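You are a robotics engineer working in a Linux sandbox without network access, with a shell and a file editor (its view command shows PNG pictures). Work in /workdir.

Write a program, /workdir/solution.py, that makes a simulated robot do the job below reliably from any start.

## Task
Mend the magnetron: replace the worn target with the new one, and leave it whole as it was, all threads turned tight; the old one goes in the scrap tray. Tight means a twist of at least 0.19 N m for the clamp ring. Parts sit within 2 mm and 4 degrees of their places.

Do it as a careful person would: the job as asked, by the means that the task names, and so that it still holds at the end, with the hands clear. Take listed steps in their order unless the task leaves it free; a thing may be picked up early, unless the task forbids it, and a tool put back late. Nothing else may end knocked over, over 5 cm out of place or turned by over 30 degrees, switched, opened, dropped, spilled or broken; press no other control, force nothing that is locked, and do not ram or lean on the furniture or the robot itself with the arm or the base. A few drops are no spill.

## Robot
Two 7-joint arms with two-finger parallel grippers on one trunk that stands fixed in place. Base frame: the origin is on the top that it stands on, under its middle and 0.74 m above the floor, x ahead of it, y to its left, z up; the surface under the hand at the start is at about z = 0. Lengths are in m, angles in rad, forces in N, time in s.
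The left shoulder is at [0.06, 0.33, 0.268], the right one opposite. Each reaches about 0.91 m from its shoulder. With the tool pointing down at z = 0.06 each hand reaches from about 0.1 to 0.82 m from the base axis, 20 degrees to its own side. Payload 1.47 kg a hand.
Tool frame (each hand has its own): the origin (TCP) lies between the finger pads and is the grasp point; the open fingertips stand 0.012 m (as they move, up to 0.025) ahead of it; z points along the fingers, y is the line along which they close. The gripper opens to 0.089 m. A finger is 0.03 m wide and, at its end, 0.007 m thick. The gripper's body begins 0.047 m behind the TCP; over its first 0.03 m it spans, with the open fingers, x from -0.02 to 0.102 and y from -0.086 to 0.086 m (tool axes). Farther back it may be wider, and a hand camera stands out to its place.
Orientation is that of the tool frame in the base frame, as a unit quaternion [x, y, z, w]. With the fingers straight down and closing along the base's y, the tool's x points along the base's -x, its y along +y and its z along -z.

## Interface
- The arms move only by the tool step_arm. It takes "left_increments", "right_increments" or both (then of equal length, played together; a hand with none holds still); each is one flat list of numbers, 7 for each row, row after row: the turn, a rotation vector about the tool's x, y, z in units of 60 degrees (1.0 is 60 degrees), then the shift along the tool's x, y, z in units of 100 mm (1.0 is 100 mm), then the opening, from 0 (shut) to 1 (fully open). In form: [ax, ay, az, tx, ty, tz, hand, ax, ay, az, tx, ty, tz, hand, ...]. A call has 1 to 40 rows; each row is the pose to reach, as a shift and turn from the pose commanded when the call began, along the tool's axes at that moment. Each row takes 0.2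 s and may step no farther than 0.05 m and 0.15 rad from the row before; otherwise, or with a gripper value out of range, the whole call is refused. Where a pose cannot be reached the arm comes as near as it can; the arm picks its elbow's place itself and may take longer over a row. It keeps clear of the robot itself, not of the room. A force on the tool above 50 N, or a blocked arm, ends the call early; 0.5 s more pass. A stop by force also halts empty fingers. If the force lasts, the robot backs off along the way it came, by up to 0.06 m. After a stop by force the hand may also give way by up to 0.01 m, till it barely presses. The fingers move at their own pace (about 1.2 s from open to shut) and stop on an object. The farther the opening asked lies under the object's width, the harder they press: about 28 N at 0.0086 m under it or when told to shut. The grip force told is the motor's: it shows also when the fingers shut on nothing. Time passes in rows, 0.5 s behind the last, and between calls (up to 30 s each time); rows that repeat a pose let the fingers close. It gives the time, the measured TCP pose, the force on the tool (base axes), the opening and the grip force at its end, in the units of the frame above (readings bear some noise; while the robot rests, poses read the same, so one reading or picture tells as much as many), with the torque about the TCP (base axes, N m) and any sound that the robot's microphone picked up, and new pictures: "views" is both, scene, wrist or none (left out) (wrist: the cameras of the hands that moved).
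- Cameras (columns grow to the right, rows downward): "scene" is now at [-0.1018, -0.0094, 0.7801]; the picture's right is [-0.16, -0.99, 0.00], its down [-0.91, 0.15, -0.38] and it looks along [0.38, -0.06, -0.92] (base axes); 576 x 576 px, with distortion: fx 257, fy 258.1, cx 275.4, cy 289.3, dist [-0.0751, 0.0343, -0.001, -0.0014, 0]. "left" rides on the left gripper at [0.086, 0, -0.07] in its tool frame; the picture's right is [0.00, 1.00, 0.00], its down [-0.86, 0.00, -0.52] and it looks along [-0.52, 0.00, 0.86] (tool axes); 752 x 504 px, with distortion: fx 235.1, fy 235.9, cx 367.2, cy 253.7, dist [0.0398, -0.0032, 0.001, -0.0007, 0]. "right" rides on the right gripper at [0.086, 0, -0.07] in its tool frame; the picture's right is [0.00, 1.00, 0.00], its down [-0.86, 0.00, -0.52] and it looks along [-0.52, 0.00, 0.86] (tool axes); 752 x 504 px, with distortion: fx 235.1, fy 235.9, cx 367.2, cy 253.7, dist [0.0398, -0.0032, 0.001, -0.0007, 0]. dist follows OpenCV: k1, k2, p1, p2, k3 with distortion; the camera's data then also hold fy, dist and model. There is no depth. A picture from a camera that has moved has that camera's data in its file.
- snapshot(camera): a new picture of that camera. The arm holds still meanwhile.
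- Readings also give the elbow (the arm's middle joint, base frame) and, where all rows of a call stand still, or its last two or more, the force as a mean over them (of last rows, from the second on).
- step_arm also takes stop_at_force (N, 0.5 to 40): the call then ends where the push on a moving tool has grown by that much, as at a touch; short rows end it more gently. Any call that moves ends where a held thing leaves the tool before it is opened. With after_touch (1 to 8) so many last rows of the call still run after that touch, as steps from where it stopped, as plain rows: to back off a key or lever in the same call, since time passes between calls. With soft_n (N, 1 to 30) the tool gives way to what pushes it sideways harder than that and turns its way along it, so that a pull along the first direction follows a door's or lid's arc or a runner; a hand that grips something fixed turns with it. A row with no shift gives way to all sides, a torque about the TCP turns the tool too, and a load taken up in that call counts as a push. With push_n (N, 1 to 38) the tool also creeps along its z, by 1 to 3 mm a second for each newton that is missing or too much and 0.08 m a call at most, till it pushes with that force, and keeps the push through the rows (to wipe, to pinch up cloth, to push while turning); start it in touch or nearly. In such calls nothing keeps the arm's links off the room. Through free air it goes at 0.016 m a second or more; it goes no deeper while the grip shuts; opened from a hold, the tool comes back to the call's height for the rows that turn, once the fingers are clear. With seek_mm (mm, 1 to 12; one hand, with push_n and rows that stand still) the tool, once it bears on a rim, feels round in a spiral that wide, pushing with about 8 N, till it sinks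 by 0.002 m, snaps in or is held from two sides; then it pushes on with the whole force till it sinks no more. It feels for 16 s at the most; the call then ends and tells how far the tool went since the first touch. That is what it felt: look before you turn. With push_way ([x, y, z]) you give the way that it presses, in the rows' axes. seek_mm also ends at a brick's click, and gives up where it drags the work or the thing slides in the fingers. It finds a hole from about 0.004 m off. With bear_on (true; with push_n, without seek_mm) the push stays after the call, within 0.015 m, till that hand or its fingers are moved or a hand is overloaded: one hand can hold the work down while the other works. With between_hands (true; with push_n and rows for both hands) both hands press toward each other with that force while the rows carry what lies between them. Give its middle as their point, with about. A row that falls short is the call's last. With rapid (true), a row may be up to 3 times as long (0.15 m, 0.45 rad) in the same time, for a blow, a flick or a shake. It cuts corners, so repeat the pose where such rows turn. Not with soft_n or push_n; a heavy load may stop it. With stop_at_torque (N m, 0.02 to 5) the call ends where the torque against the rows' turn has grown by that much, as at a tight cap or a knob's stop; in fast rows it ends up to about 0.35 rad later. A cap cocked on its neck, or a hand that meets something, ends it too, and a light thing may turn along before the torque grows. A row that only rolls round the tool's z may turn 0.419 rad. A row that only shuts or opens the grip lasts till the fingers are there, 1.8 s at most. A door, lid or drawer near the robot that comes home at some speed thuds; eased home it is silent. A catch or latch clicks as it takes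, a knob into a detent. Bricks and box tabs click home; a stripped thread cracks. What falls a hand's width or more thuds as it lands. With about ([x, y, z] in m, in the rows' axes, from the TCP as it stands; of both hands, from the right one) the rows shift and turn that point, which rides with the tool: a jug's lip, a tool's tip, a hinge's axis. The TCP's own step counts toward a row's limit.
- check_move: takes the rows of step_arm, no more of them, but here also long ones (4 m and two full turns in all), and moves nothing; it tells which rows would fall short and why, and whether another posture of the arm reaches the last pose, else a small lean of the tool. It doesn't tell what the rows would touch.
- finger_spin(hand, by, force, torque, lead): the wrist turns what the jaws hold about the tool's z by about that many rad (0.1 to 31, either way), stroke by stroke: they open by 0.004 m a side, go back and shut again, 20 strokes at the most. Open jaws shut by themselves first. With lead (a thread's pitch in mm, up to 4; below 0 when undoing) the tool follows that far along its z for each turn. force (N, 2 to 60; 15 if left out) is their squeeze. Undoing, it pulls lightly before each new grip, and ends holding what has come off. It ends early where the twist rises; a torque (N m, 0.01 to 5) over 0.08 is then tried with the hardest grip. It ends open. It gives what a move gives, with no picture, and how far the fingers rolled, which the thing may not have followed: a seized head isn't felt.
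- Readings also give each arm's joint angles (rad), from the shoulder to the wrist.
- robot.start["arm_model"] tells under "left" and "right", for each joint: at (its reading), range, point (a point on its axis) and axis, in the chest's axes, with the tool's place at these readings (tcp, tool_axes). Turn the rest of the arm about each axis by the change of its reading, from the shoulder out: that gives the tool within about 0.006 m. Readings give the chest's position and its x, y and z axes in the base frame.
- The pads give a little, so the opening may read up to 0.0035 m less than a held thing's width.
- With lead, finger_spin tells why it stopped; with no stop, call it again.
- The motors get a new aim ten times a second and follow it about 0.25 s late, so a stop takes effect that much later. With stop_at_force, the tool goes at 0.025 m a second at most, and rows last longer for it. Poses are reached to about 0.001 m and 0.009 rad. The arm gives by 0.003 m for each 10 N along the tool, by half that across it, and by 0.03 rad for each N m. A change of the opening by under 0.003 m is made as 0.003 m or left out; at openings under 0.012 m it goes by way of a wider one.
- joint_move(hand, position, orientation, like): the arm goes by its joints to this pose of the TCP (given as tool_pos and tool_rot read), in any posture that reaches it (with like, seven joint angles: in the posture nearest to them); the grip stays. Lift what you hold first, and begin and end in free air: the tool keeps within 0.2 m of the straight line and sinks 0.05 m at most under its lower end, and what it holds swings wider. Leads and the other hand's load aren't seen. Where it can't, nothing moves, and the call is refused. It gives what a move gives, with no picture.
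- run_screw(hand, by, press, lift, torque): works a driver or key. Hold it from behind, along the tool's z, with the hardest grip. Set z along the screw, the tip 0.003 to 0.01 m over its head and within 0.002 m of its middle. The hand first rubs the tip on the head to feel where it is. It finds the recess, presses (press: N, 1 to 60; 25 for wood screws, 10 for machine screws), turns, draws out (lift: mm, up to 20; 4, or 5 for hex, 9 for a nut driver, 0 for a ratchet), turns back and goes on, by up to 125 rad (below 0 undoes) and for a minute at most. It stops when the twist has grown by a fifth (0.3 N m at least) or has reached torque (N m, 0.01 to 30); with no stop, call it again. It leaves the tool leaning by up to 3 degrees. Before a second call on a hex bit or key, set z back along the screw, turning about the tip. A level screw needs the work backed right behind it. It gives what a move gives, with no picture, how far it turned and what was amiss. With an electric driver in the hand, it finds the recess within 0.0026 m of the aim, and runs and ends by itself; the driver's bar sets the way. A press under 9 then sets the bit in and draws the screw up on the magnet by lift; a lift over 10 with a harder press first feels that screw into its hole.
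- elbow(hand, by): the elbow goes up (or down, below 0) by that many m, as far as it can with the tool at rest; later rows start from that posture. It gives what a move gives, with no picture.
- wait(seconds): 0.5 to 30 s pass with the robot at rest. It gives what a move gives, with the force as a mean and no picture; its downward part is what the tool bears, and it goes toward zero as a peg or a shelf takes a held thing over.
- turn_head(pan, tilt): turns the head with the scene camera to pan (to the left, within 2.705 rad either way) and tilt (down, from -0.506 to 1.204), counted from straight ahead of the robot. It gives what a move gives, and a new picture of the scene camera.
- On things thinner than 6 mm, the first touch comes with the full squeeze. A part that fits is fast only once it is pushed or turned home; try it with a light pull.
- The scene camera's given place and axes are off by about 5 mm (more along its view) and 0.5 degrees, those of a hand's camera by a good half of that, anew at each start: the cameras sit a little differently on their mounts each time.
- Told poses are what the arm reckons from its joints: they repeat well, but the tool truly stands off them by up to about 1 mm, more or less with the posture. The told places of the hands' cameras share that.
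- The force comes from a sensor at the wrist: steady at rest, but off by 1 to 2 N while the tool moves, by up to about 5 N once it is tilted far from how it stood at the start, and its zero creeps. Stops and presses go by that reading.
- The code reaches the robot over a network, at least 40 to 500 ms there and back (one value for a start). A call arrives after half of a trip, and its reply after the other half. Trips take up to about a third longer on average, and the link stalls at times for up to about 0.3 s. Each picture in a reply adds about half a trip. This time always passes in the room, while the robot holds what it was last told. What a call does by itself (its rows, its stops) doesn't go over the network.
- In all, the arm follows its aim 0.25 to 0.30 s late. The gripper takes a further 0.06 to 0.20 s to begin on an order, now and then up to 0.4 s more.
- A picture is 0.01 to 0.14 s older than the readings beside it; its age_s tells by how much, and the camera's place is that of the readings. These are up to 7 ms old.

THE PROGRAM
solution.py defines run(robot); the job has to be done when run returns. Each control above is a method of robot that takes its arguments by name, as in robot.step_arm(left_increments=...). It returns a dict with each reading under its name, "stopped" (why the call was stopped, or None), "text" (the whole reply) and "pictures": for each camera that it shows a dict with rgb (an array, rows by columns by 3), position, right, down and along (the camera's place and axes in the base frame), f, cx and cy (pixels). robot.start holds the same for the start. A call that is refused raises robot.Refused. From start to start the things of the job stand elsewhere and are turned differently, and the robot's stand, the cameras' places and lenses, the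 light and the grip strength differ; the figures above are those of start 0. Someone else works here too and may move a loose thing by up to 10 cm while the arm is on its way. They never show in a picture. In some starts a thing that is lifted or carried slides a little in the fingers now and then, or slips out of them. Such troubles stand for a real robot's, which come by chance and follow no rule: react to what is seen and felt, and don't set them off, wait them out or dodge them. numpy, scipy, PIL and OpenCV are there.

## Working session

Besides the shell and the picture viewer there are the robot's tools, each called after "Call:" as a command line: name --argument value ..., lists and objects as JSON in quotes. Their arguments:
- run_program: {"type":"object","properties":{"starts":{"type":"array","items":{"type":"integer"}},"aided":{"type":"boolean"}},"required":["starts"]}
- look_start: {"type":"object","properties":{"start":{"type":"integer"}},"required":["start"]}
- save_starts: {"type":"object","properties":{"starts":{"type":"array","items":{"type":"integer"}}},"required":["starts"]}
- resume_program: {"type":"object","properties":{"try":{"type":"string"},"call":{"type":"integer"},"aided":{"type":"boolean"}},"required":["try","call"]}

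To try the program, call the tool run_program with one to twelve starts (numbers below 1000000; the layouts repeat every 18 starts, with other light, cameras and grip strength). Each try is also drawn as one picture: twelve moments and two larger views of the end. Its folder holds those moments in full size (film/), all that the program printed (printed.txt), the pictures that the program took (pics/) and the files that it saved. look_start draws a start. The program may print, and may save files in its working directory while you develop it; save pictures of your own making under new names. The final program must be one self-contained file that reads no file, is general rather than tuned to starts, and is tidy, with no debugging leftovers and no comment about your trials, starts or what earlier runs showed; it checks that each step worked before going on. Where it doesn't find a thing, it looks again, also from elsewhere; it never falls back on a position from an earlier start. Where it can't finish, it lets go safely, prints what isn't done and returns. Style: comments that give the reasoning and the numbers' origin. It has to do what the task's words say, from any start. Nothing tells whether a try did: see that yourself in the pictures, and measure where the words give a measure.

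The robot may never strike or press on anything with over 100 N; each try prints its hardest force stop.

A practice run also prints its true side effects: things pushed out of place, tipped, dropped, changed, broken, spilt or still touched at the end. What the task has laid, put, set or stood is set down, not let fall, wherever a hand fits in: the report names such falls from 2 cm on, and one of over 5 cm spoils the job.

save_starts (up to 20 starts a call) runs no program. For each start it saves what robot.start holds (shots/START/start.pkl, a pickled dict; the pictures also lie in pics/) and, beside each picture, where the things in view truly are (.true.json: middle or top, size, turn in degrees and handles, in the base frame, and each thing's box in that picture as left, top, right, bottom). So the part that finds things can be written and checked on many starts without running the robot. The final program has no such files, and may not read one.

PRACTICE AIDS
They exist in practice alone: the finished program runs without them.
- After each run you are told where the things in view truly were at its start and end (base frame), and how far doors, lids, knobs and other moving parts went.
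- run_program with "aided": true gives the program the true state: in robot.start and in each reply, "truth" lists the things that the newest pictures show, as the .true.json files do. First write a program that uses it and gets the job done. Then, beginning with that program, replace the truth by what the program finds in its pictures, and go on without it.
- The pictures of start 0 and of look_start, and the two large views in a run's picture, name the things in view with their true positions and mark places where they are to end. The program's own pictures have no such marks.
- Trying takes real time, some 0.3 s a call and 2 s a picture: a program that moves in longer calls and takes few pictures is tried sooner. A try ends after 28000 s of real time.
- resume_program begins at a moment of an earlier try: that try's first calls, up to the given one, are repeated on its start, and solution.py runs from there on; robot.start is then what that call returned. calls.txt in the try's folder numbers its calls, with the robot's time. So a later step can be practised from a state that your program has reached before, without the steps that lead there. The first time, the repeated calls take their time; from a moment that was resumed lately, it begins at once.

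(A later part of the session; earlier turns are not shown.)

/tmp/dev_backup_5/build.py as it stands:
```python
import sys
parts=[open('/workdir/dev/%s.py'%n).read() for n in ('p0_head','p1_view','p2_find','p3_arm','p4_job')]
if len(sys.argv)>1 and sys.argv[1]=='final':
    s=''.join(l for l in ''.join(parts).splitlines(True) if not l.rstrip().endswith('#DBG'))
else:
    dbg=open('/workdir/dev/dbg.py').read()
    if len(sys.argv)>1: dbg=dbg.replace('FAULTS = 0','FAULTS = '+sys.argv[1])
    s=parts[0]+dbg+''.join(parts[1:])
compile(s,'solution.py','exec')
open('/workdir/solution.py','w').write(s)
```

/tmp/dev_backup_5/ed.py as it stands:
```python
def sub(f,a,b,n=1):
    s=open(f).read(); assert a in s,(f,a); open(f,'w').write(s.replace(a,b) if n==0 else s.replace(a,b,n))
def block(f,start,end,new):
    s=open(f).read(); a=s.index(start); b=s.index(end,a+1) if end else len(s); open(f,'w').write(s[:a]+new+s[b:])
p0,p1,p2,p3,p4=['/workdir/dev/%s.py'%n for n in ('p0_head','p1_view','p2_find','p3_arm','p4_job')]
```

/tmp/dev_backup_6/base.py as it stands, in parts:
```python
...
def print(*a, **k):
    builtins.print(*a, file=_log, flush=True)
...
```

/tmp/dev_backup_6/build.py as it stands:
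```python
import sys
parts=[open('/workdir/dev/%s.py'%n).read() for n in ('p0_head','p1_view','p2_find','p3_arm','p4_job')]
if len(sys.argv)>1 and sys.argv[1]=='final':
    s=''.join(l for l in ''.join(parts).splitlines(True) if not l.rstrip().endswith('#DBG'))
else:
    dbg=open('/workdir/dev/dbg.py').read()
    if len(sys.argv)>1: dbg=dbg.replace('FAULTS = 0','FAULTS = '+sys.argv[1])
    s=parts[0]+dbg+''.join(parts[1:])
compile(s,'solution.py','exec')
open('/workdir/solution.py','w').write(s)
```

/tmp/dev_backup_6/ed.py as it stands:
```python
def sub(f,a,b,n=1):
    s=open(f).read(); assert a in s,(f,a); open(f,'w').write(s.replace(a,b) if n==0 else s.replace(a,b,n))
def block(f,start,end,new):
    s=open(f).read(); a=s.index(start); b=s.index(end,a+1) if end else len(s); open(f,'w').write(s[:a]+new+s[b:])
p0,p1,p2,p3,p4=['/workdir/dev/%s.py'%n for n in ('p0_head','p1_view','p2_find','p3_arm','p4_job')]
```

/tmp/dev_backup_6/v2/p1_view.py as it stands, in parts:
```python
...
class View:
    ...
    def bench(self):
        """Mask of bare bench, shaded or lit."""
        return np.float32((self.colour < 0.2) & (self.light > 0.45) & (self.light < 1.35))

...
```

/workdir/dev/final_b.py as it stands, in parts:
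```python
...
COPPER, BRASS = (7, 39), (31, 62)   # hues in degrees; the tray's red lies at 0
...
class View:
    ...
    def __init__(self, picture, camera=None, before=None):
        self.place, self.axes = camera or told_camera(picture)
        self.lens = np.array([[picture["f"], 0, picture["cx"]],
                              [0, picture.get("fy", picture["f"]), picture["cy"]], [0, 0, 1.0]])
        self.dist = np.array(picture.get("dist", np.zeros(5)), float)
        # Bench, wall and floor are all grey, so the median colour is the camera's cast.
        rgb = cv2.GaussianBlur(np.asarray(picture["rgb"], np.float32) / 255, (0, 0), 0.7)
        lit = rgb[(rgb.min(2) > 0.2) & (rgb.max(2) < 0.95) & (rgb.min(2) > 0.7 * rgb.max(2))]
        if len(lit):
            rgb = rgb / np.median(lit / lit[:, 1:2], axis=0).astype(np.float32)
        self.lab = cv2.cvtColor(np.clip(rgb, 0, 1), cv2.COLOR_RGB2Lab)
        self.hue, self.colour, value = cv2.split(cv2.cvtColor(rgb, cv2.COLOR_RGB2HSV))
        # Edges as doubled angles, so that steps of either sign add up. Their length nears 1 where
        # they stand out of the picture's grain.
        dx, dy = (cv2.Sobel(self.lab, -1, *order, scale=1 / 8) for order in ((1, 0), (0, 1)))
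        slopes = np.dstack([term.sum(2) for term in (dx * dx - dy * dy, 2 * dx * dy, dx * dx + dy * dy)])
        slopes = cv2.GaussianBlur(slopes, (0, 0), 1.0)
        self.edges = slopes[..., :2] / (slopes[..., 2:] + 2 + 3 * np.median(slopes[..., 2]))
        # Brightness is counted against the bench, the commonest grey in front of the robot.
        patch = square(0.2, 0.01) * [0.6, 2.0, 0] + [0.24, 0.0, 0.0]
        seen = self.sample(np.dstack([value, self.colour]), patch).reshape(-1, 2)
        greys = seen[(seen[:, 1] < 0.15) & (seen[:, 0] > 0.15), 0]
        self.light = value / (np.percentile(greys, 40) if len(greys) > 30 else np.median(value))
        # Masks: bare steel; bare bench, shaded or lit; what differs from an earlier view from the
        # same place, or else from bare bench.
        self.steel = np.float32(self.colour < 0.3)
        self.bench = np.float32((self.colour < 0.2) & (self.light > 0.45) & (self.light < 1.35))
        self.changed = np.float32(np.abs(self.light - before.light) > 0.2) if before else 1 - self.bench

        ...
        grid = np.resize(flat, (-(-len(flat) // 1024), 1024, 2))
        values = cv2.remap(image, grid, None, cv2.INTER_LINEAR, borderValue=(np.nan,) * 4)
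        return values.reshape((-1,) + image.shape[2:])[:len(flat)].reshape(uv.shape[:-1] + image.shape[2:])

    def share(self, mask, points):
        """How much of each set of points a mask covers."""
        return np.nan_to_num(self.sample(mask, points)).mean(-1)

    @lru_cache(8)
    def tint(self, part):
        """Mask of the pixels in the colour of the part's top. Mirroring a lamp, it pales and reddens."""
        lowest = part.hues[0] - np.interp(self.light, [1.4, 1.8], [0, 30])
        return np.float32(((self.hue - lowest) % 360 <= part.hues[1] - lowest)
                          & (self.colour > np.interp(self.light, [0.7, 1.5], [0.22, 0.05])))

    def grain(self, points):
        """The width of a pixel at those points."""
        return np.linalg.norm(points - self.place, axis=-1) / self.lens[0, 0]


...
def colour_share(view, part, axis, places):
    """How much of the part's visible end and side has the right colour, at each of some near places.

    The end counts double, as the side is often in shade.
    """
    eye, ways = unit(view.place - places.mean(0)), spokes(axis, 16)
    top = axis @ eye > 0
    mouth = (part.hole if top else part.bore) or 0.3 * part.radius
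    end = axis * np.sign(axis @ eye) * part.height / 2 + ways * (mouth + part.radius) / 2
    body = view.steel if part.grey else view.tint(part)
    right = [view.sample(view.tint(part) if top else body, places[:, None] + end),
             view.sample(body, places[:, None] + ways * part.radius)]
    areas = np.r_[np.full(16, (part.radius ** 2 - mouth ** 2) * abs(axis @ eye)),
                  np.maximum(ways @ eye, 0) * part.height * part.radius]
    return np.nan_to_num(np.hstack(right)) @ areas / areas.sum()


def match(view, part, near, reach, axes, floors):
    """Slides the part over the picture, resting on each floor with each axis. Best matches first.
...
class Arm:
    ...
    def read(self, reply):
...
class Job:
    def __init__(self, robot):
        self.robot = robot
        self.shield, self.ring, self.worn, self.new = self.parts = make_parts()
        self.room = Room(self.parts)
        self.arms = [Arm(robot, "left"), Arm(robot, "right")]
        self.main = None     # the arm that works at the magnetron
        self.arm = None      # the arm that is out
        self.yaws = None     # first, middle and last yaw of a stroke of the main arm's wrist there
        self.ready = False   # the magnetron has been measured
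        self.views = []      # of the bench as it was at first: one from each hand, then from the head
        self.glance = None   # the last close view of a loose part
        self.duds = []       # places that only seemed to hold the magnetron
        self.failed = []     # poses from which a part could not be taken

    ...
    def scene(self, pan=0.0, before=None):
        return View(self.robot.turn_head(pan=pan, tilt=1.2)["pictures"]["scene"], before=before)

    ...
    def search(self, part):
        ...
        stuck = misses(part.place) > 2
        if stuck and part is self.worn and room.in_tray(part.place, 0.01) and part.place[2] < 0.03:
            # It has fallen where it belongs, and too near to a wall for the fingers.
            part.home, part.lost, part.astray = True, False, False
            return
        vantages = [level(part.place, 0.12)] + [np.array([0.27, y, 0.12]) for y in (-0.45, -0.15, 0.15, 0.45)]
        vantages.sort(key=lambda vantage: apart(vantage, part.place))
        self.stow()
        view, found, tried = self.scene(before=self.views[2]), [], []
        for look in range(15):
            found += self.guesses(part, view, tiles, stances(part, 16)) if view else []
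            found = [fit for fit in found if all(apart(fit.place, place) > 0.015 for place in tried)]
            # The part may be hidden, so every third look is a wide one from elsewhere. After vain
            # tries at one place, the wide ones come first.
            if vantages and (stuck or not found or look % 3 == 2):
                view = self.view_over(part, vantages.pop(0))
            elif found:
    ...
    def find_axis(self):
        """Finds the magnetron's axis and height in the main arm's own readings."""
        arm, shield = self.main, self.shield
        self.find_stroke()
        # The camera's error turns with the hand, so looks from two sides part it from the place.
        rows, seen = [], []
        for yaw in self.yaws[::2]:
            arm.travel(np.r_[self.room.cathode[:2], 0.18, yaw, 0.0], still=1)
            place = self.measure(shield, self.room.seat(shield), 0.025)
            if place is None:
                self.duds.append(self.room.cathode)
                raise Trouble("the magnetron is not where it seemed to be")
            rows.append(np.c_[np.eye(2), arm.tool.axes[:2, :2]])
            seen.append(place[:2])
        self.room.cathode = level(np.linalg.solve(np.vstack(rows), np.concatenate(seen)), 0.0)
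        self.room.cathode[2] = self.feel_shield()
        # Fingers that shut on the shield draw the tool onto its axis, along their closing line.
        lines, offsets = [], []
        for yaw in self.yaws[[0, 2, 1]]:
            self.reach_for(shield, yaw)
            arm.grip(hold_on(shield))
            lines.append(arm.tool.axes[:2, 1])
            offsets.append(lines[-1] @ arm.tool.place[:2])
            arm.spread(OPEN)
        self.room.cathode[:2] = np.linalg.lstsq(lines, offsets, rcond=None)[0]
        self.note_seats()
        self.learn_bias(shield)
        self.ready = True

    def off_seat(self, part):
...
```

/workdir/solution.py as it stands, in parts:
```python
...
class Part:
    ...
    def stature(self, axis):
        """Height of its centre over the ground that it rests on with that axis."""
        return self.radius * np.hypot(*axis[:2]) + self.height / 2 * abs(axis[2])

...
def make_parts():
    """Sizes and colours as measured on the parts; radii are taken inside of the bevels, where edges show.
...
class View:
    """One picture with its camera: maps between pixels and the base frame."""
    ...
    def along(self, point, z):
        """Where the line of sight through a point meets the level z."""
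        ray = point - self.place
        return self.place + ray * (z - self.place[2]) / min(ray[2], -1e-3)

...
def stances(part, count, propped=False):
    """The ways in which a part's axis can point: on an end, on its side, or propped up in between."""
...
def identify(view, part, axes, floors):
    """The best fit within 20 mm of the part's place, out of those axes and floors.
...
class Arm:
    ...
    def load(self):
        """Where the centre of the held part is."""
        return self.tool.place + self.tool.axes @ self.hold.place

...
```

```bash
cd /workdir; grep -n -E "tint|self\.views|lru_cache" dev/p*.py; python3 - <<'E'
exec(open('dev/ed.py').read())
f=[p for p in (p1,p2) if 'def tint' in open(p).read()][0]
block(f,'    @lru_cache(8)\n    def tint','    def grain','''    def tint(self, hues):
        """Mask of the pixels in a metal's colour. Mirroring a lamp, it pales and reddens."""
        lowest = hues[0] - np.interp(self.light, [1.4, 1.8], [0, 30])
        return np.float32(((self.hue - lowest) % 360 <= hues[1] - lowest)
                          & (self.colour > np.interp(self.light, [0.7, 1.5], [0.22, 0.05])))

''')
sub(f,'''        # Masks: bare steel; bare bench, shaded or lit; what differs from an earlier view from the
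        # same place, or else from bare bench.
''','''        # Masks: copper and brass; bare steel; bare bench, shaded or lit; what differs from an
        # earlier view from the same place, or else from bare bench.
        self.tints = {hues: self.tint(hues) for hues in (COPPER, BRASS)}
''')
for p in (p1,p2,p4):
    s=open(p).read(); open(p,'w').write(s.replace('view.tint(part)','view.tints[part.hues]'))
sub(p4,'''        self.views = []      # of the bench as it was at first: one from each hand, then from the head
''','''        self.views = []      # for the survey: one from each hand, then those from the head
        self.plain = None    # the head's view of the bench as it was at first
''')
sub(p4,'self.scene(before=self.views[2])','self.scene(before=self.plain)')
sub(p4,'''        self.ready = True
''','''        # A view takes 20 MB, so only the one that searches compare with is kept.
        self.ready, self.plain, self.views = True, self.views[2], []
''')
E
python3 dev/build.py final && python3 dev/lint.py; diff dev/final_b.py solution.py
sed -e 's/v.tint(p); //' -e 's/^print(room.cathode,room.rest/J.plain,J.views=J.views[2],[]\nprint(room.cathode,room.rest/' -e 's/before=J.views\[2\]/before=J.plain/' dev/t_mem.py > dev/t_mem2.py; python3 dev/t_mem2.py solution.py
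```

```text
dev/p0_head.py:17:from functools import lru_cache
dev/p1_view.py:70:    @lru_cache(8)
dev/p1_view.py:71:    def tint(self, part):
dev/p2_find.py:87:    body = view.steel if part.grey else view.tint(part)
dev/p2_find.py:88:    right = [view.sample(view.tint(part) if top else body, places[:, None] + end),
dev/p2_find.py:125:    signs = np.maximum(view.tint(part), view.changed * part.grey)
dev/p3_arm.py:66:@lru_cache(16)
dev/p4_job.py:34:        self.views = []      # of the bench as it was at first: one from each hand, then from the head
dev/p4_job.py:61:        self.views = self.views or self.look_round()
dev/p4_job.py:62:        self.views.append(self.scene((0.0, 0.5, -0.5)[(len(self.views) - 2) % 3]))
dev/p4_job.py:63:        score, foot, angle = max(map(see_leaflet, self.views[2:]), key=lambda seen: seen[0])
dev/p4_job.py:70:        if not self.find_tray(self.views, [0.25, 0.0], 0.6):
dev/p4_job.py:113:        places = [fit.place for view in self.views for fit in self.guesses(part, view, tiles, [UP])
dev/p4_job.py:117:        fits = [[match(view, part, place, 0.015, [UP], [floor])[0] for view in self.views]
dev/p4_job.py:172:        view, found, tried = self.scene(before=self.views[2]), [], []
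undefined []
unused []
self? []
long []
172,173c172,174
<         # Masks: bare steel; bare bench, shaded or lit; what differs from an earlier view from the
<         # same place, or else from bare bench.
---
>         # Masks: copper and brass; bare steel; bare bench, shaded or lit; what differs from an
>         # earlier view from the same place, or else from bare bench.
>         self.tints = {hues: self.tint(hues) for hues in (COPPER, BRASS)}
208,212c209,212
<     @lru_cache(8)
<     def tint(self, part):
<         """Mask of the pixels in the colour of the part's top. Mirroring a lamp, it pales and reddens."""
<         lowest = part.hues[0] - np.interp(self.light, [1.4, 1.8], [0, 30])
<         return np.float32(((self.hue - lowest) % 360 <= part.hues[1] - lowest)
---
>     def tint(self, hues):
>         """Mask of the pixels in a metal's colour. Mirroring a lamp, it pales and reddens."""
>         lowest = hues[0] - np.interp(self.light, [1.4, 1.8], [0, 30])
>         return np.float32(((self.hue - lowest) % 360 <= hues[1] - lowest)
306,307c306,307
<     body = view.steel if part.grey else view.tint(part)
<     right = [view.sample(view.tint(part) if top else body, places[:, None] + end),
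---
>     body = view.steel if part.grey else view.tints[part.hues]
>     right = [view.sample(view.tints[part.hues] if top else body, places[:, None] + end),
344c344
<     signs = np.maximum(view.tint(part), view.changed * part.grey)
---
>     signs = np.maximum(view.tints[part.hues], view.changed * part.grey)
840c840,841
<         self.views = []      # of the bench as it was at first: one from each hand, then from the head
---
>         self.views = []      # for the survey: one from each hand, then those from the head
>         self.plain = None    # the head's view of the bench as it was at first
975c976
<         view, found, tried = self.scene(before=self.views[2]), [], []
---
>         view, found, tried = self.scene(before=self.plain), [], []
1328c1329,1330
<         self.ready = True
---
>         # A view takes 20 MB, so only the one that searches compare with is kept.
>         self.ready, self.plain, self.views = True, self.views[2], []
imports                      rss   92 MB  peak   92 MB  cpu 0.5
three views                  rss  184 MB  peak  186 MB  cpu 1.0
leaflet                      rss  186 MB  peak  186 MB  cpu 1.4
find shield                  rss  200 MB  peak  230 MB  cpu 3.5
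tray                         rss  200 MB  peak  230 MB  cpu 4.1
find new                     rss  200 MB  peak  230 MB  cpu 4.4
[0.14939881 0.20462067 0.        ] [ 0.15403405 -0.04375486  0.023     ] [0.19  0.44  0.004]
close views                  rss  202 MB  peak  230 MB  cpu 5.7
search                       rss  201 MB  peak  231 MB  cpu 6.1
[([0.152, 0.036, 0.005], 0.91), ([0.141, 0.036, 0.005], 0.58)]
```

Call:
run_program --starts '[3017,4001,4002,4003,4004,4005,4006,4007,4008,4009,4010,4011]'

```text
start 3017: the program ran to its end; ended at 670 s after 341 calls; force stops 0; side effects: none; picture: runs/037_start3017/film.png
truly, at the start (base frame, m): new target middle [0.155, -0.049, 0.023], turned -65.0 degrees; clamp ring middle [0.15, 0.2, 0.121], turned -90.0 degrees; ground shield middle [0.15, 0.2, 0.11], turned -90.0 degrees; worn target middle [0.15, 0.2, 0.123], turned -90.0 degrees; scrap top [0.19, 0.44, 0.004], turned -90.0 degrees; leaflet middle [0.419, 0.253, 0.133], turned -96.0 degrees; target rest middle [0.153, -0.05, 0.009], turned -65.0 degrees; scrap tray middle [0.19, 0.44, 0.011], turned -90.0 degrees
truly, at the end (base frame, m): new target middle [0.15, 0.2, 0.123], turned -143.0 degrees; clamp ring middle [0.15, 0.2, 0.121], turned -112.0 degrees; ground shield middle [0.15, 0.2, 0.11], turned -90.0 degrees; worn target middle [0.199, 0.46, 0.009], turned -30.0 degrees; scrap top [0.19, 0.44, 0.004], turned -90.0 degrees
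The clamp ring takes a twist of 0.32 N m.
The shield is home, within 0.4 mm of its old height.

start 4001: the program ran to its end; ended at 792 s after 339 calls; force stops 0; side effects: none; picture: runs/037_start4001/film.png
truly, at the start (base frame, m): new target middle [0.212, -0.032, 0.023], turned -84.0 degrees; clamp ring middle [0.15, 0.2, 0.121], turned -90.0 degrees; ground shield middle [0.15, 0.2, 0.11], turned -90.0 degrees; worn target middle [0.15, 0.2, 0.123], turned -90.0 degrees; scrap top [0.19, 0.44, 0.004], turned -90.0 degrees; leaflet middle [0.439, 0.276, 0.133], turned -76.0 degrees; scrap tray middle [0.19, 0.44, 0.011], turned -90.0 degrees; target rest middle [0.209, -0.032, 0.009], turned -84.0 degrees; vacuum fitting middle [0.552, 0.644, 0.02], turned -93.0 degrees
truly, at the end (base frame, m): new target middle [0.15, 0.2, 0.123], turned -143.0 degrees; clamp ring middle [0.15, 0.2, 0.121], turned -123.0 degrees; ground shield middle [0.15, 0.2, 0.11], turned -91.0 degrees; worn target middle [0.198, 0.461, 0.009], turned -30.0 degrees; scrap top [0.19, 0.44, 0.004], turned -90.0 degrees
The clamp ring takes a twist of 0.31 N m.
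The shield is home, within 0.4 mm of its old height.

start 4002: the program ran to its end; ended at 736 s after 340 calls; force stops 0; side effects: none; picture: runs/037_start4002/film.png
truly, at the start (base frame, m): new target middle [0.198, -0.059, 0.023], turned -103.0 degrees; clamp ring middle [0.15, 0.2, 0.121], turned -90.0 degrees; ground shield middle [0.15, 0.2, 0.11], turned -90.0 degrees; worn target middle [0.15, 0.2, 0.123], turned -90.0 degrees; scrap top [0.19, 0.44, 0.004], turned -90.0 degrees; leaflet middle [0.413, 0.255, 0.133], turned -80.0 degrees; scrap tray middle [0.19, 0.44, 0.011], turned -90.0 degrees; target rest middle [0.195, -0.058, 0.009], turned -103.0 degrees
truly, at the end (base frame, m): new target middle [0.15, 0.2, 0.123], turned 179.0 degrees; clamp ring middle [0.15, 0.2, 0.121], turned -119.0 degrees; ground shield middle [0.15, 0.2, 0.11], turned -90.0 degrees; worn target middle [0.198, 0.465, 0.009], turned -30.0 degrees; scrap top [0.19, 0.442, 0.004], turned -90.0 degrees
The clamp ring takes a twist of 0.34 N m.
The shield is home, within 0.1 mm of its old height.

start 4003: the program ran to its end; ended at 775 s after 396 calls; force stops 0; side effects: none; picture: runs/037_start4003/film.png
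truly, at the start (base frame, m): new target middle [0.2, 0.036, 0.023], turned -78.0 degrees; clamp ring middle [0.15, 0.2, 0.121], turned -90.0 degrees; ground shield middle [0.15, 0.2, 0.11], turned -90.0 degrees; worn target middle [0.15, 0.2, 0.123], turned -90.0 degrees; scrap top [0.19, 0.44, 0.004], turned -90.0 degrees; leaflet middle [0.439, 0.278, 0.133], turned -100.0 degrees; scrap tray middle [0.19, 0.44, 0.011], turned -90.0 degrees; vacuum fitting middle [0.552, 0.644, 0.02], turned -93.0 degrees; swab tub middle [0.548, 0.738, 0.069], turned -93.0 degrees; target rest middle [0.198, 0.035, 0.009], turned -78.0 degrees
truly, at the end (base frame, m): new target middle [0.15, 0.2, 0.123], turned -153.0 degrees; clamp ring middle [0.15, 0.2, 0.121], turned -128.0 degrees; ground shield middle [0.15, 0.2, 0.11], turned -91.0 degrees; worn target middle [0.193, 0.464, 0.009], turned -31.0 degrees; scrap top [0.19, 0.441, 0.004], turned -90.0 degrees
The clamp ring takes a twist of 0.32 N m.
Trouble: the shield is not where it was.
The shield is home, within 0.2 mm of its old height.

start 4004: the program ran to its end; ended at 1377 s after 856 calls; force stops 0; side effects: none; picture: runs/037_start4004/film.png
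truly, at the start (base frame, m): new target middle [0.236, -0.433, 0.023], turned -70.0 degrees; clamp ring middle [0.15, -0.2, 0.121], turned -90.0 degrees; ground shield middle [0.15, -0.2, 0.11], turned -90.0 degrees; worn target middle [0.15, -0.2, 0.123], turned -90.0 degrees; scrap top [0.19, 0.04, 0.004], turned -90.0 degrees; target rest middle [0.234, -0.434, 0.009], turned -70.0 degrees; leaflet middle [0.467, -0.304, 0.133], turned -98.0 degrees; scrap tray middle [0.19, 0.04, 0.011], turned -90.0 degrees
truly, at the end (base frame, m): new target middle [0.236, -0.434, 0.023], turned -70.0 degrees; clamp ring middle [0.301, -0.12, 0.009], turned -179.0 degrees; ground shield middle [0.36, 0.04, 0.025], turned -151.0 degrees; worn target middle [0.195, 0.048, 0.009], turned -45.0 degrees; scrap top [0.19, 0.04, 0.004], turned -90.0 degrees; leaflet middle [0.467, -0.304, 0.133], turned -98.0 degrees
Trouble: the new target is out of reach.
Trouble: the new target has been moved.
Trouble: the new target can't be got at.
Trouble: the new target can't be got at.
Trouble: the new target can't be got at.
Trouble: the new target can't be got at.
Trouble: the new target can't be got at.
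Trouble: the new target can't be got at.
Trouble: the new target has been moved.
Trouble: the new target can't be got at.
Trouble: the new target can't be got at.
Stopped: the new target can't be got at. Not done: fitting the new target, tightening the clamp ring on it, pressing the shield home.

start 4005: the program ran to its end; ended at 716 s after 358 calls; force stops 0; side effects: none; picture: runs/037_start4005/film.png
truly, at the start (base frame, m): new target middle [0.184, 0.054, 0.023], turned -75.0 degrees; clamp ring middle [0.15, 0.2, 0.121], turned -90.0 degrees; ground shield middle [0.15, 0.2, 0.11], turned -90.0 degrees; worn target middle [0.15, 0.2, 0.123], turned -90.0 degrees; scrap top [0.19, 0.44, 0.004], turned -90.0 degrees; leaflet middle [0.406, 0.26, 0.133], turned -101.0 degrees; target rest middle [0.181, 0.053, 0.009], turned -75.0 degrees; scrap tray middle [0.19, 0.44, 0.011], turned -90.0 degrees; swab tub middle [0.548, 0.738, 0.069], turned -93.0 degrees; vacuum fitting middle [0.552, 0.644, 0.02], turned -93.0 degrees
truly, at the end (base frame, m): new target middle [0.15, 0.2, 0.123], turned -149.0 degrees; clamp ring middle [0.15, 0.2, 0.121], turned -113.0 degrees; ground shield middle [0.15, 0.2, 0.11], turned -92.0 degrees; worn target middle [0.201, 0.465, 0.009], turned -30.0 degrees; scrap top [0.19, 0.442, 0.004], turned -90.0 degrees
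The clamp ring takes a twist of 0.31 N m.
The shield is home, within 0.1 mm of its old height.

start 4006: the program ran to its end; ended at 693 s after 388 calls; force stops 0; side effects: none; picture: runs/037_start4006/film.png
truly, at the start (base frame, m): new target middle [0.097, -0.216, 0.023], turned -122.0 degrees; clamp ring middle [0.15, 0.0, 0.121], turned -90.0 degrees; ground shield middle [0.15, 0.0, 0.11], turned -90.0 degrees; worn target middle [0.15, 0.0, 0.123], turned -90.0 degrees; scrap top [0.19, 0.24, 0.004], turned -90.0 degrees; leaflet middle [0.492, -0.119, 0.133], turned -91.0 degrees; scrap tray middle [0.19, 0.24, 0.011], turned -90.0 degrees
truly, at the end (base frame, m): new target middle [0.15, 0.0, 0.123], turned -133.0 degrees; clamp ring middle [0.15, 0.0, 0.121], turned -125.0 degrees; ground shield middle [0.15, 0.0, 0.11], turned -90.0 degrees; worn target middle [0.186, 0.244, 0.009], turned -135.0 degrees; scrap top [0.19, 0.24, 0.004], turned -90.0 degrees
Trouble: the new target is out of reach.
The clamp ring takes a twist of 0.31 N m.
The shield is home, within 0.1 mm of its old height.

start 4007: the program ran to its end; ended at 802 s after 423 calls; force stops 0; side effects: none; picture: runs/037_start4007/film.png
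truly, at the start (base frame, m): new target middle [0.155, -0.049, 0.023], turned -65.0 degrees; clamp ring middle [0.15, 0.2, 0.121], turned -90.0 degrees; ground shield middle [0.15, 0.2, 0.11], turned -90.0 degrees; worn target middle [0.15, 0.2, 0.123], turned -90.0 degrees; scrap top [0.19, 0.44, 0.004], turned -90.0 degrees; leaflet middle [0.419, 0.253, 0.133], turned -96.0 degrees; scrap tray middle [0.19, 0.44, 0.011], turned -90.0 degrees; target rest middle [0.153, -0.05, 0.009], turned -65.0 degrees; vacuum fitting middle [0.552, 0.644, 0.02], turned -93.0 degrees; swab tub middle [0.548, 0.738, 0.069], turned -93.0 degrees
truly, at the end (base frame, m): new target middle [0.15, 0.2, 0.123], turned -141.0 degrees; clamp ring middle [0.15, 0.2, 0.121], turned -110.0 degrees; ground shield middle [0.15, 0.2, 0.11], turned -90.0 degrees; worn target middle [0.203, 0.457, 0.009], turned 38.0 degrees; scrap top [0.19, 0.441, 0.004], turned -89.0 degrees
Trouble: the worn target slipped out of the fingers.
The clamp ring takes a twist of 0.29 N m.
The shield is home, within 0.2 mm of its old height.

start 4008: the program ran to its end; ended at 1483 s after 738 calls; force stops 0; side effects: none; picture: runs/037_start4008/film.png
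truly, at the start (base frame, m): new target middle [0.273, -0.355, 0.023], turned -93.0 degrees; clamp ring middle [0.15, -0.2, 0.121], turned -90.0 degrees; ground shield middle [0.15, -0.2, 0.11], turned -90.0 degrees; worn target middle [0.15, -0.2, 0.123], turned -90.0 degrees; scrap top [0.19, 0.04, 0.004], turned -90.0 degrees; leaflet middle [0.467, -0.257, 0.133], turned -100.0 degrees; target rest middle [0.27, -0.355, 0.009], turned -93.0 degrees; scrap tray middle [0.19, 0.04, 0.011], turned -90.0 degrees
truly, at the end (base frame, m): new target middle [0.15, -0.2, 0.123], turned 144.0 degrees; clamp ring middle [0.15, -0.2, 0.121], turned -138.0 degrees; ground shield middle [0.15, -0.2, 0.11], turned -90.0 degrees; worn target middle [0.197, 0.056, 0.009], turned 173.0 degrees; scrap top [0.193, 0.057, 0.004], turned -89.0 degrees; swab tub middle [0.548, 0.338, 0.069], turned -93.0 degrees
Trouble: the worn target slipped out of the fingers.
Trouble: the worn target slipped out of the fingers.
Trouble: the worn target slipped out of the fingers.
Trouble: the new target is out of reach.
Trouble: the new target has been moved.
Trouble: the new target can't be got at.
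Trouble: the new target slipped out of the fingers.
Trouble: the new target is not where it was.
Trouble: the new target slipped out of the fingers.
The clamp ring takes a twist of 0.32 N m.
The shield is home, within 0.0 mm of its old height.

start 4009: the program ran to its end; ended at 725 s after 391 calls; force stops 0; side effects: none; picture: runs/037_start4009/film.png
truly, at the start (base frame, m): new target middle [0.16, 0.031, 0.023], turned -62.0 degrees; clamp ring middle [0.15, 0.2, 0.121], turned -90.0 degrees; ground shield middle [0.15, 0.2, 0.11], turned -90.0 degrees; worn target middle [0.15, 0.2, 0.123], turned -90.0 degrees; scrap top [0.19, 0.44, 0.004], turned -90.0 degrees; leaflet middle [0.463, 0.3, 0.133], turned -95.0 degrees; scrap tray middle [0.19, 0.44, 0.011], turned -90.0 degrees; target rest middle [0.158, 0.03, 0.009], turned -62.0 degrees
truly, at the end (base frame, m): new target middle [0.15, 0.2, 0.123], turned -137.0 degrees; clamp ring middle [0.15, 0.2, 0.121], turned -119.0 degrees; ground shield middle [0.15, 0.2, 0.11], turned -86.0 degrees; worn target middle [0.201, 0.461, 0.009], turned -30.0 degrees; scrap top [0.19, 0.44, 0.004], turned -90.0 degrees
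The clamp ring takes a twist of 0.33 N m.
Trouble: the shield is not where it was.
The shield is home, within 0.2 mm of its old height.

start 4010: the program ran to its end; ended at 824 s after 430 calls; force stops 0; side effects: none; picture: runs/037_start4010/film.png
truly, at the start (base frame, m): new target middle [0.158, -0.039, 0.023], turned -62.0 degrees; clamp ring middle [0.15, 0.2, 0.121], turned -90.0 degrees; ground shield middle [0.15, 0.2, 0.11], turned -90.0 degrees; worn target middle [0.15, 0.2, 0.123], turned -90.0 degrees; scrap top [0.19, 0.44, 0.004], turned -90.0 degrees; leaflet middle [0.466, 0.253, 0.133], turned -100.0 degrees; vacuum fitting middle [0.552, 0.644, 0.02], turned -93.0 degrees; swab tub middle [0.548, 0.738, 0.069], turned -93.0 degrees; scrap tray middle [0.19, 0.44, 0.011], turned -90.0 degrees; target rest middle [0.155, -0.041, 0.009], turned -62.0 degrees
truly, at the end (base frame, m): new target middle [0.15, 0.2, 0.123], turned 150.0 degrees; clamp ring middle [0.15, 0.2, 0.121], turned -48.0 degrees; ground shield middle [0.15, 0.2, 0.11], turned -90.0 degrees; worn target middle [0.194, 0.46, 0.009], turned -30.0 degrees; scrap top [0.19, 0.44, 0.004], turned -90.0 degrees
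Trouble: the clamp ring slipped out of the fingers.
The clamp ring takes a twist of 0.31 N m.
The shield is home, within 0.4 mm of its old height.

start 4011: the program ran to its end; ended at 762 s after 393 calls; force stops 0; side effects: none; picture: runs/037_start4011/film.png
truly, at the start (base frame, m): new target middle [0.227, 0.001, 0.023], turned -95.0 degrees; clamp ring middle [0.15, 0.2, 0.121], turned -90.0 degrees; ground shield middle [0.15, 0.2, 0.11], turned -90.0 degrees; worn target middle [0.15, 0.2, 0.123], turned -90.0 degrees; scrap top [0.19, 0.44, 0.004], turned -90.0 degrees; leaflet middle [0.418, 0.315, 0.133], turned -106.0 degrees; target rest middle [0.224, 0.002, 0.009], turned -95.0 degrees; swab tub middle [0.548, 0.738, 0.069], turned -93.0 degrees; vacuum fitting middle [0.552, 0.644, 0.02], turned -93.0 degrees; scrap tray middle [0.19, 0.44, 0.011], turned -90.0 degrees
truly, at the end (base frame, m): new target middle [0.15, 0.2, 0.123], turned -72.0 degrees; clamp ring middle [0.15, 0.2, 0.121], turned -112.0 degrees; ground shield middle [0.15, 0.2, 0.11], turned -91.0 degrees; worn target middle [0.197, 0.472, 0.009], turned -31.0 degrees; scrap top [0.189, 0.445, 0.004], turned -90.0 degrees
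Trouble: the new target slipped out of the fingers.
The clamp ring takes a twist of 0.30 N m.
The shield is home, within 0.0 mm of its old height.
```

View /workdir/dev/m4004.png

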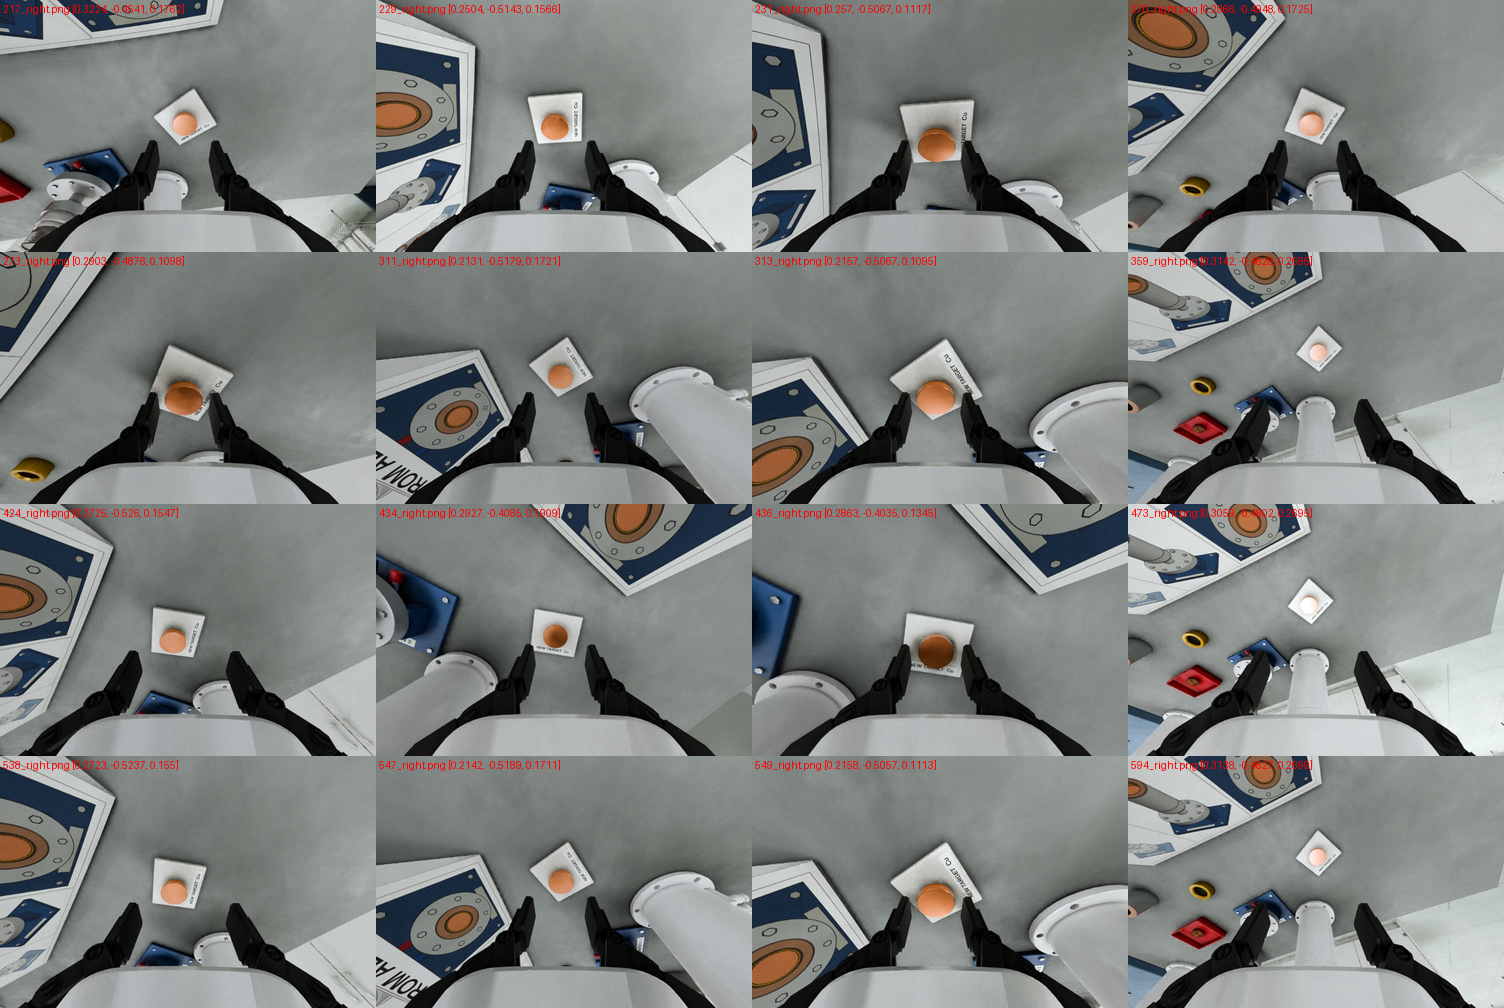

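```bash
cd /workdir; cat > dev/t_rest.py <<'E'
import json,sys,glob,os,importlib.util,numpy as np
from PIL import Image
np.set_printoptions(precision=1,suppress=True)
spec=importlib.util.spec_from_file_location('S','solution.py'); S=importlib.util.module_from_spec(spec); sys.modules['S']=S; spec.loader.exec_module(S)
def pic(f): return dict(json.load(open(f[:-3]+'json')),rgb=np.array(Image.open(f).convert('RGB')))
for run,true,side,lo,hi in (('037_start4004',[.236,-.4335,.023],'right',200,700),('037_start4008',[.273,-.355,.023],'right',200,480),('036_start3014',[.236,-.433,.023],'right',200,400),('036_start3018',[.273,-.355,.023],'right',190,300)):
    print(run); true=np.array(true)
    for f in sorted(glob.glob('runs/%s/pics/*_%s.png'%(run,side))):
        n=int(os.path.basename(f).split('_')[0])
        if not lo<n<hi: continue
        v=S.View(pic(f)); p=S.make_parts()[3]; p.place,p.axis=true,S.UP
        if np.linalg.norm(v.place-true)>0.3: continue
        fit=S.identify(v,p,[S.UP]+S.stances(p,24,propped=True),[0.018,0,0.012])
        print('  ',n,'dist %.0f'%(1000*np.linalg.norm(v.place-true)),'score %.2f'%fit.score,'err',1000*(fit.place-true),'tilt %.0f'%np.degrees(np.arccos(abs(fit.axis[2]))),'floor %.1f'%(1000*(fit.place[2]-p.stature(fit.axis))),'on post err',1000*(v.along(fit.place,0.023)-true))
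E
python3 dev/t_rest.py; grep -E "sight new|TROUBLE|plan right" runs/034_start2008/log.txt runs/034_start2006/log.txt runs/034_start2010/log.txt runs/034_start2018/log.txt runs/034_start2028/log.txt | cut -c10-220
```

```text
037_start4004
   217 dist 177 score 0.95 err [-3.3  1.7 -7.6] tilt 1 floor 9.9 on post err [ 1.   0.6 -0. ]
   229 dist 157 score 0.97 err [-1.2  4.5 -8.1] tilt 3 floor 9.0 on post err [-0.3 -0.3 -0. ]
   231 dist 117 score 0.86 err [-1.1  4.6 -7.5] tilt 1 floor 10.2 on post err [ 0.7 -1.4 -0. ]
   270 dist 173 score 0.99 err [-2.6  2.9 -7.2] tilt 1 floor 10.3 on post err [ 0.3 -0.1 -0. ]
   273 dist 116 score 0.83 err [-3.   3.5 -7.6] tilt 1 floor 10.2 on post err [ 1.6 -1.1  0. ]
   311 dist 173 score 0.82 err [-0.2  4.4 -7.5] tilt 1 floor 10.1 on post err [-1.3  0.1 -0. ]
   313 dist 115 score 0.91 err [ 0.7  4.6 -7.9] tilt 1 floor 9.9 on post err [-1.  -1.8  0. ]
   359 dist 260 score 0.98 err [ -7.2   3.  -15.5] tilt 16 floor -2.5 on post err [-2.1  1.1  0. ]
   424 dist 165 score 0.92 err [-2.1  3.9 -7.9] tilt 0 floor 9.9 on post err [ 0.1 -1.5 -0. ]
   434 dist 179 score 0.88 err [-1.2  0.2 -8.5] tilt 5 floor 8.0 on post err [ 1.6  1.4 -0. ]
   436 dist 126 score 0.99 err [-0.9  0.2 -7.7] tilt 1 floor 9.9 on post err [ 2.4  2.2 -0. ]
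   473 dist 260 score 0.47 err [-1.9  0.3 -1.7] tilt 5 floor 14.7 on post err [-1.4 -0.  -0. ]
   538 dist 164 score 0.91 err [-2.2  3.9 -8.1] tilt 0 floor 9.7 on post err [ 0.  -1.6 -0. ]
   547 dist 172 score 0.90 err [-0.1  4.3 -8. ] tilt 5 floor 8.6 on post err [-1.2 -0.3 -0. ]
   549 dist 116 score 0.94 err [ 0.3  5.  -7.7] tilt 1 floor 10.1 on post err [-1.4 -1.2 -0. ]
   594 dist 261 score 0.98 err [ -6.6   3.1 -13.9] tilt 15 floor -0.6 on post err [-2.1  1.4 -0. ]
   658 dist 164 score 0.93 err [-2.2  3.8 -7.8] tilt 1 floor 10.0 on post err [ 0.  -1.5 -0. ]
   667 dist 171 score 0.89 err [-1.8  4.4 -8.3] tilt 2 floor 9.0 on post err [-0.5 -0.4 -0. ]
   670 dist 116 score 0.82 err [-1.1  4.7 -7.5] tilt 2 floor 9.9 on post err [ 0.5 -1.5 -0. ]
037_start4008
   402 dist 178 score 0.94 err [ 0.4  0.6 -7.5] tilt 1 floor 10.3 on post err [ 4.6  0.6 -0. ]
   413 dist 156 score 0.94 err [-0.9  0.  -8.4] tilt 1 floor 9.4 on post err [ 2.3  3.6 -0. ]
   415 dist 117 score 0.86 err [-1.1  0.2 -7.4] tilt 1 floor 10.3 on post err [ 3.4  4.6 -0. ]
   454 dist 171 score 0.91 err [-1.4 -0.9 -8.7] tilt 3 floor 8.5 on post err [-0.   3.6 -0. ]
   456 dist 129 score 0.90 err [-1.6 -0.5 -7.1] tilt 2 floor 10.3 on post err [-0.1  4.9  0. ]
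036_start3014
   316 dist 177 score 0.97 err [-0.3  0.9 -0.6] tilt 2 floor 16.8 on post err [ 0.   0.8 -0. ]
   318 dist 136 score 0.81 err [-1.3  0.8 -1.7] tilt 3 floor 15.4 on post err [-0.   0.4 -0. ]
036_start3018
start2008/log.txt:   plan right cost 2.2 [150.8   0.8 144.4] [45.  0.  0.] width 0.0374 True
start2008/log.txt:!! TROUBLE Trouble('the new target is out of reach') 
start2008/log.txt:   sight new target 0.75 [  97.7 -215.8   18.3] tilt 35 to 58 TRUE@0 [0.097, -0.216, 0.023] yaw -122.0 tilt 0
start2008/log.txt:!! TROUBLE Trouble('the new target has been moved') 
start2008/log.txt:   plan right cost 15.2 [  97.5 -208.9   27.9] [75. 14. 14.] width 0.0374 True
start2008/log.txt:   sight new target 0.84 [  92.3 -220.3   16.3] tilt 1 to -76 TRUE@0 [0.097, -0.216, 0.023] yaw -122.0 tilt 0
start2008/log.txt:   sight new target 0.82 [  92.1 -220.4   16.5] tilt 1 to -77 TRUE@0 [0.097, -0.216, 0.023] yaw -122.0 tilt 0
start2008/log.txt:   sight new target 0.89 [298.4 -57.5  -1.8] tilt 2 to 43 TRUE@0 [0.304, -0.057, 0.005] yaw -152.0 tilt 0
start2008/log.txt:   sight new target 0.94 [305.3 -55.6   3.4] tilt 3 to -40 TRUE@0 [0.304, -0.057, 0.005] yaw -152.0 tilt 0
start2008/log.txt:   sight new target 0.85 [305.  -55.6   2.8] tilt 3 to -32 TRUE@0 [0.304, -0.057, 0.005] yaw -152.0 tilt 0
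start2006/log.txt:!! TROUBLE Trouble('the new target is out of reach') 
start2006/log.txt:   plan right cost 3.7 [ 235.  -433.1   46. ] [-15.   0.   0.] width 0.0374 True
start2006/log.txt:   sight new target 0.95 [ 232.8 -433.5   21.2] tilt 1 to -79 TRUE@0 [0.236, -0.433, 0.023] yaw -70.0 tilt 0
start2006/log.txt:   sight new target 0.81 [ 232.8 -433.8   21.3] tilt 1 to 132 TRUE@0 [0.236, -0.433, 0.023] yaw -70.0 tilt 0
start2006/log.txt:   sight new target 0.93 [ 319.9 -220.7    2.4] tilt 5 to 55 TRUE@0 [0.321, -0.217, 0.005] yaw 5.0 tilt 0
start2006/log.txt:   sight new target 0.95 [ 322.1 -217.2    3.5] tilt 4 to -77 TRUE@0 [0.321, -0.217, 0.005] yaw 5.0 tilt 0
start2006/log.txt:   sight new target 0.80 [ 322.2 -217.6    4.2] tilt 2 to -94 TRUE@0 [0.321, -0.217, 0.005] yaw 5.0 tilt 0
start2006/log.txt:!! TROUBLE Lost('the shield is not where it was') TRUE@0 [0.322, 0.02, 0.025] yaw -150.0 tilt 0
start2010/log.txt:!! TROUBLE Trouble('the new target is out of reach') 
start2010/log.txt:   sight new target 0.54 [ 274.  -355.3   22.6] tilt 4 to -109 TRUE@0 [0.273, -0.355, 0.023] yaw -93.0 tilt 0
start2010/log.txt:   sight new target 0.88 [ 274.1 -355.8   22.2] tilt 1 to 53 TRUE@0 [0.273, -0.355, 0.023] yaw -93.0 tilt 0
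start2010/log.txt:   sight new target 0.91 [ 320.5 -219.9    4.1] tilt 2 to -77 TRUE@0 [0.32, -0.219, 0.005] yaw -108.0 tilt 0
start2010/log.txt:   sight new target 0.94 [ 320.1 -219.7    4. ] tilt 2 to -42 TRUE@0 [0.32, -0.219, 0.005] yaw -108.0 tilt 0
start2010/log.txt:   sight new target 0.89 [ 320.2 -220.     4.1] tilt 2 to -59 TRUE@0 [0.32, -0.219, 0.005] yaw -108.0 tilt 0
start2018/log.txt:!! TROUBLE Trouble('the new target is out of reach') 
start2018/log.txt:   sight new target 0.88 [ 218.7 -362.8   20.8] tilt 2 to -127 TRUE@0 [0.219, -0.363, 0.023] yaw -56.0 tilt 0
start2018/log.txt:   sight new target 0.85 [ 218.  -363.7   20.7] tilt 0 to -114 TRUE@0 [0.219, -0.363, 0.023] yaw -56.0 tilt 0
start2018/log.txt:   sight new target 0.97 [ 320.8 -221.2    3.1] tilt 2 to -84 TRUE@0 [0.32, -0.221, 0.005] yaw -175.0 tilt 0
start2018/log.txt:   sight new target 0.96 [ 321.1 -221.2    3.6] tilt 2 to -57 TRUE@0 [0.32, -0.221, 0.005] yaw -175.0 tilt 0
start2018/log.txt:   sight new target 0.85 [ 321.3 -222.     4.5] tilt 2 to -63 TRUE@0 [0.32, -0.221, 0.005] yaw -175.0 tilt 0
start2028/log.txt:!! TROUBLE Trouble('the new target is out of reach') 
start2028/log.txt:   sight new target 0.97 [ 275.7 -355.4   21.7] tilt 2 to -127 TRUE@0 [0.273, -0.355, 0.023] yaw -93.0 tilt 0
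start2028/log.txt:   sight new target 0.80 [ 275.2 -355.1   21.8] tilt 1 to 124 TRUE@0 [0.273, -0.355, 0.023] yaw -93.0 tilt 0
start2028/log.txt:   sight new target 0.95 [ 299.9 -240.4    3.5] tilt 3 to -152 TRUE@0 [0.299, -0.24, 0.005] yaw 162.0 tilt 0
start2028/log.txt:   sight new target 0.95 [ 301.3 -239.9    3.8] tilt 1 to -47 TRUE@0 [0.299, -0.24, 0.005] yaw 162.0 tilt 0
start2028/log.txt:   sight new target 0.91 [ 301.1 -239.9    3.7] tilt 2 to -46 TRUE@0 [0.299, -0.24, 0.005] yaw 162.0 tilt 0
```

```bash
cd /workdir; python3 - <<'E'
import glob,re,numpy as np
B={}
for f in glob.glob('runs/0[123]*/log.txt'):
    for l in open(f):
        m=re.match(r'bias shield \[(.*)\]',l)
        if m: B[f.split('start')[1]]=np.array(m.group(1).split(),float); break
B=np.array(list(B.values())); print(len(B),'mean',B.mean(0).round(1),'sd',B.std(0).round(1),'min',B.min(0),'max',B.max(0)); print(np.sort(B[:,2]))
E
grep -n -E "astray|self\.failed" dev/p*.py | grep -v DBG
```

```text
65 mean [-0.4 -0.2 -0.2] sd [2.4 1.6 3.2] min [-6.1 -3.4 -6.7] max [6.1 3.5 6.9]
[-6.7 -5.9 -5.8 -5.8 -5.5 -5.4 -4.9 -4.3 -3.8 -3.7 -3.7 -3.4 -3.3 -3.2
 -3.1 -2.1 -2.  -1.9 -1.9 -1.8 -1.6 -1.6 -1.4 -1.3 -1.3 -1.2 -1.2 -1.
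 -0.8 -0.5 -0.3 -0.3 -0.3 -0.1  0.   0.1  0.2  0.3  0.4  0.4  0.5  0.7
  0.8  1.   1.1  1.5  1.5  1.7  1.7  2.   2.   2.3  2.6  3.   3.1  3.2
  3.6  3.7  4.4  5.2  5.5  5.6  5.8  6.4  6.9]
dev/p0_head.py:62:    astray: bool = False        # it has to be set upright on the bench
dev/p4_job.py:38:        self.failed = []     # poses from which a part could not be taken
dev/p4_job.py:163:        part.mounted, part.home, part.astray = False, False, True
dev/p4_job.py:168:            part.home, part.lost, part.astray = True, False, False
dev/p4_job.py:196:            part.place, part.axis, part.mounted, part.astray = seat, UP, True, False
dev/p4_job.py:202:        if part.astray:
dev/p4_job.py:212:        if part.astray:
dev/p4_job.py:221:        if floor > ground + 0.006 and abs(part.floor() - floor) < slack and not part.astray:
dev/p4_job.py:319:            for shift in (0.0, 0.007, -0.007) if part.astray and after == lean else (0.0,):
dev/p4_job.py:326:                                for other in self.failed)
dev/p4_job.py:328:                if part.astray and self.glance:
dev/p4_job.py:337:        return self.rank(options, 0.012 * part.astray)
dev/p4_job.py:345:                then = replace(hold.part, place=spot + hold.part.stature(axis) * UP, axis=axis, astray=False)
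dev/p4_job.py:370:            self.failed.append(low)
dev/p4_job.py:378:        part.astray = True
dev/p4_job.py:384:        self.failed.append(low)
dev/p4_job.py:402:        self.failed.pop()
dev/p4_job.py:457:            part.axis, part.astray = UP, False
dev/p4_job.py:736:        astray = [part for part in self.parts if part.astray]
dev/p4_job.py:743:        elif astray:
dev/p4_job.py:744:            self.tidy(astray[0])
```

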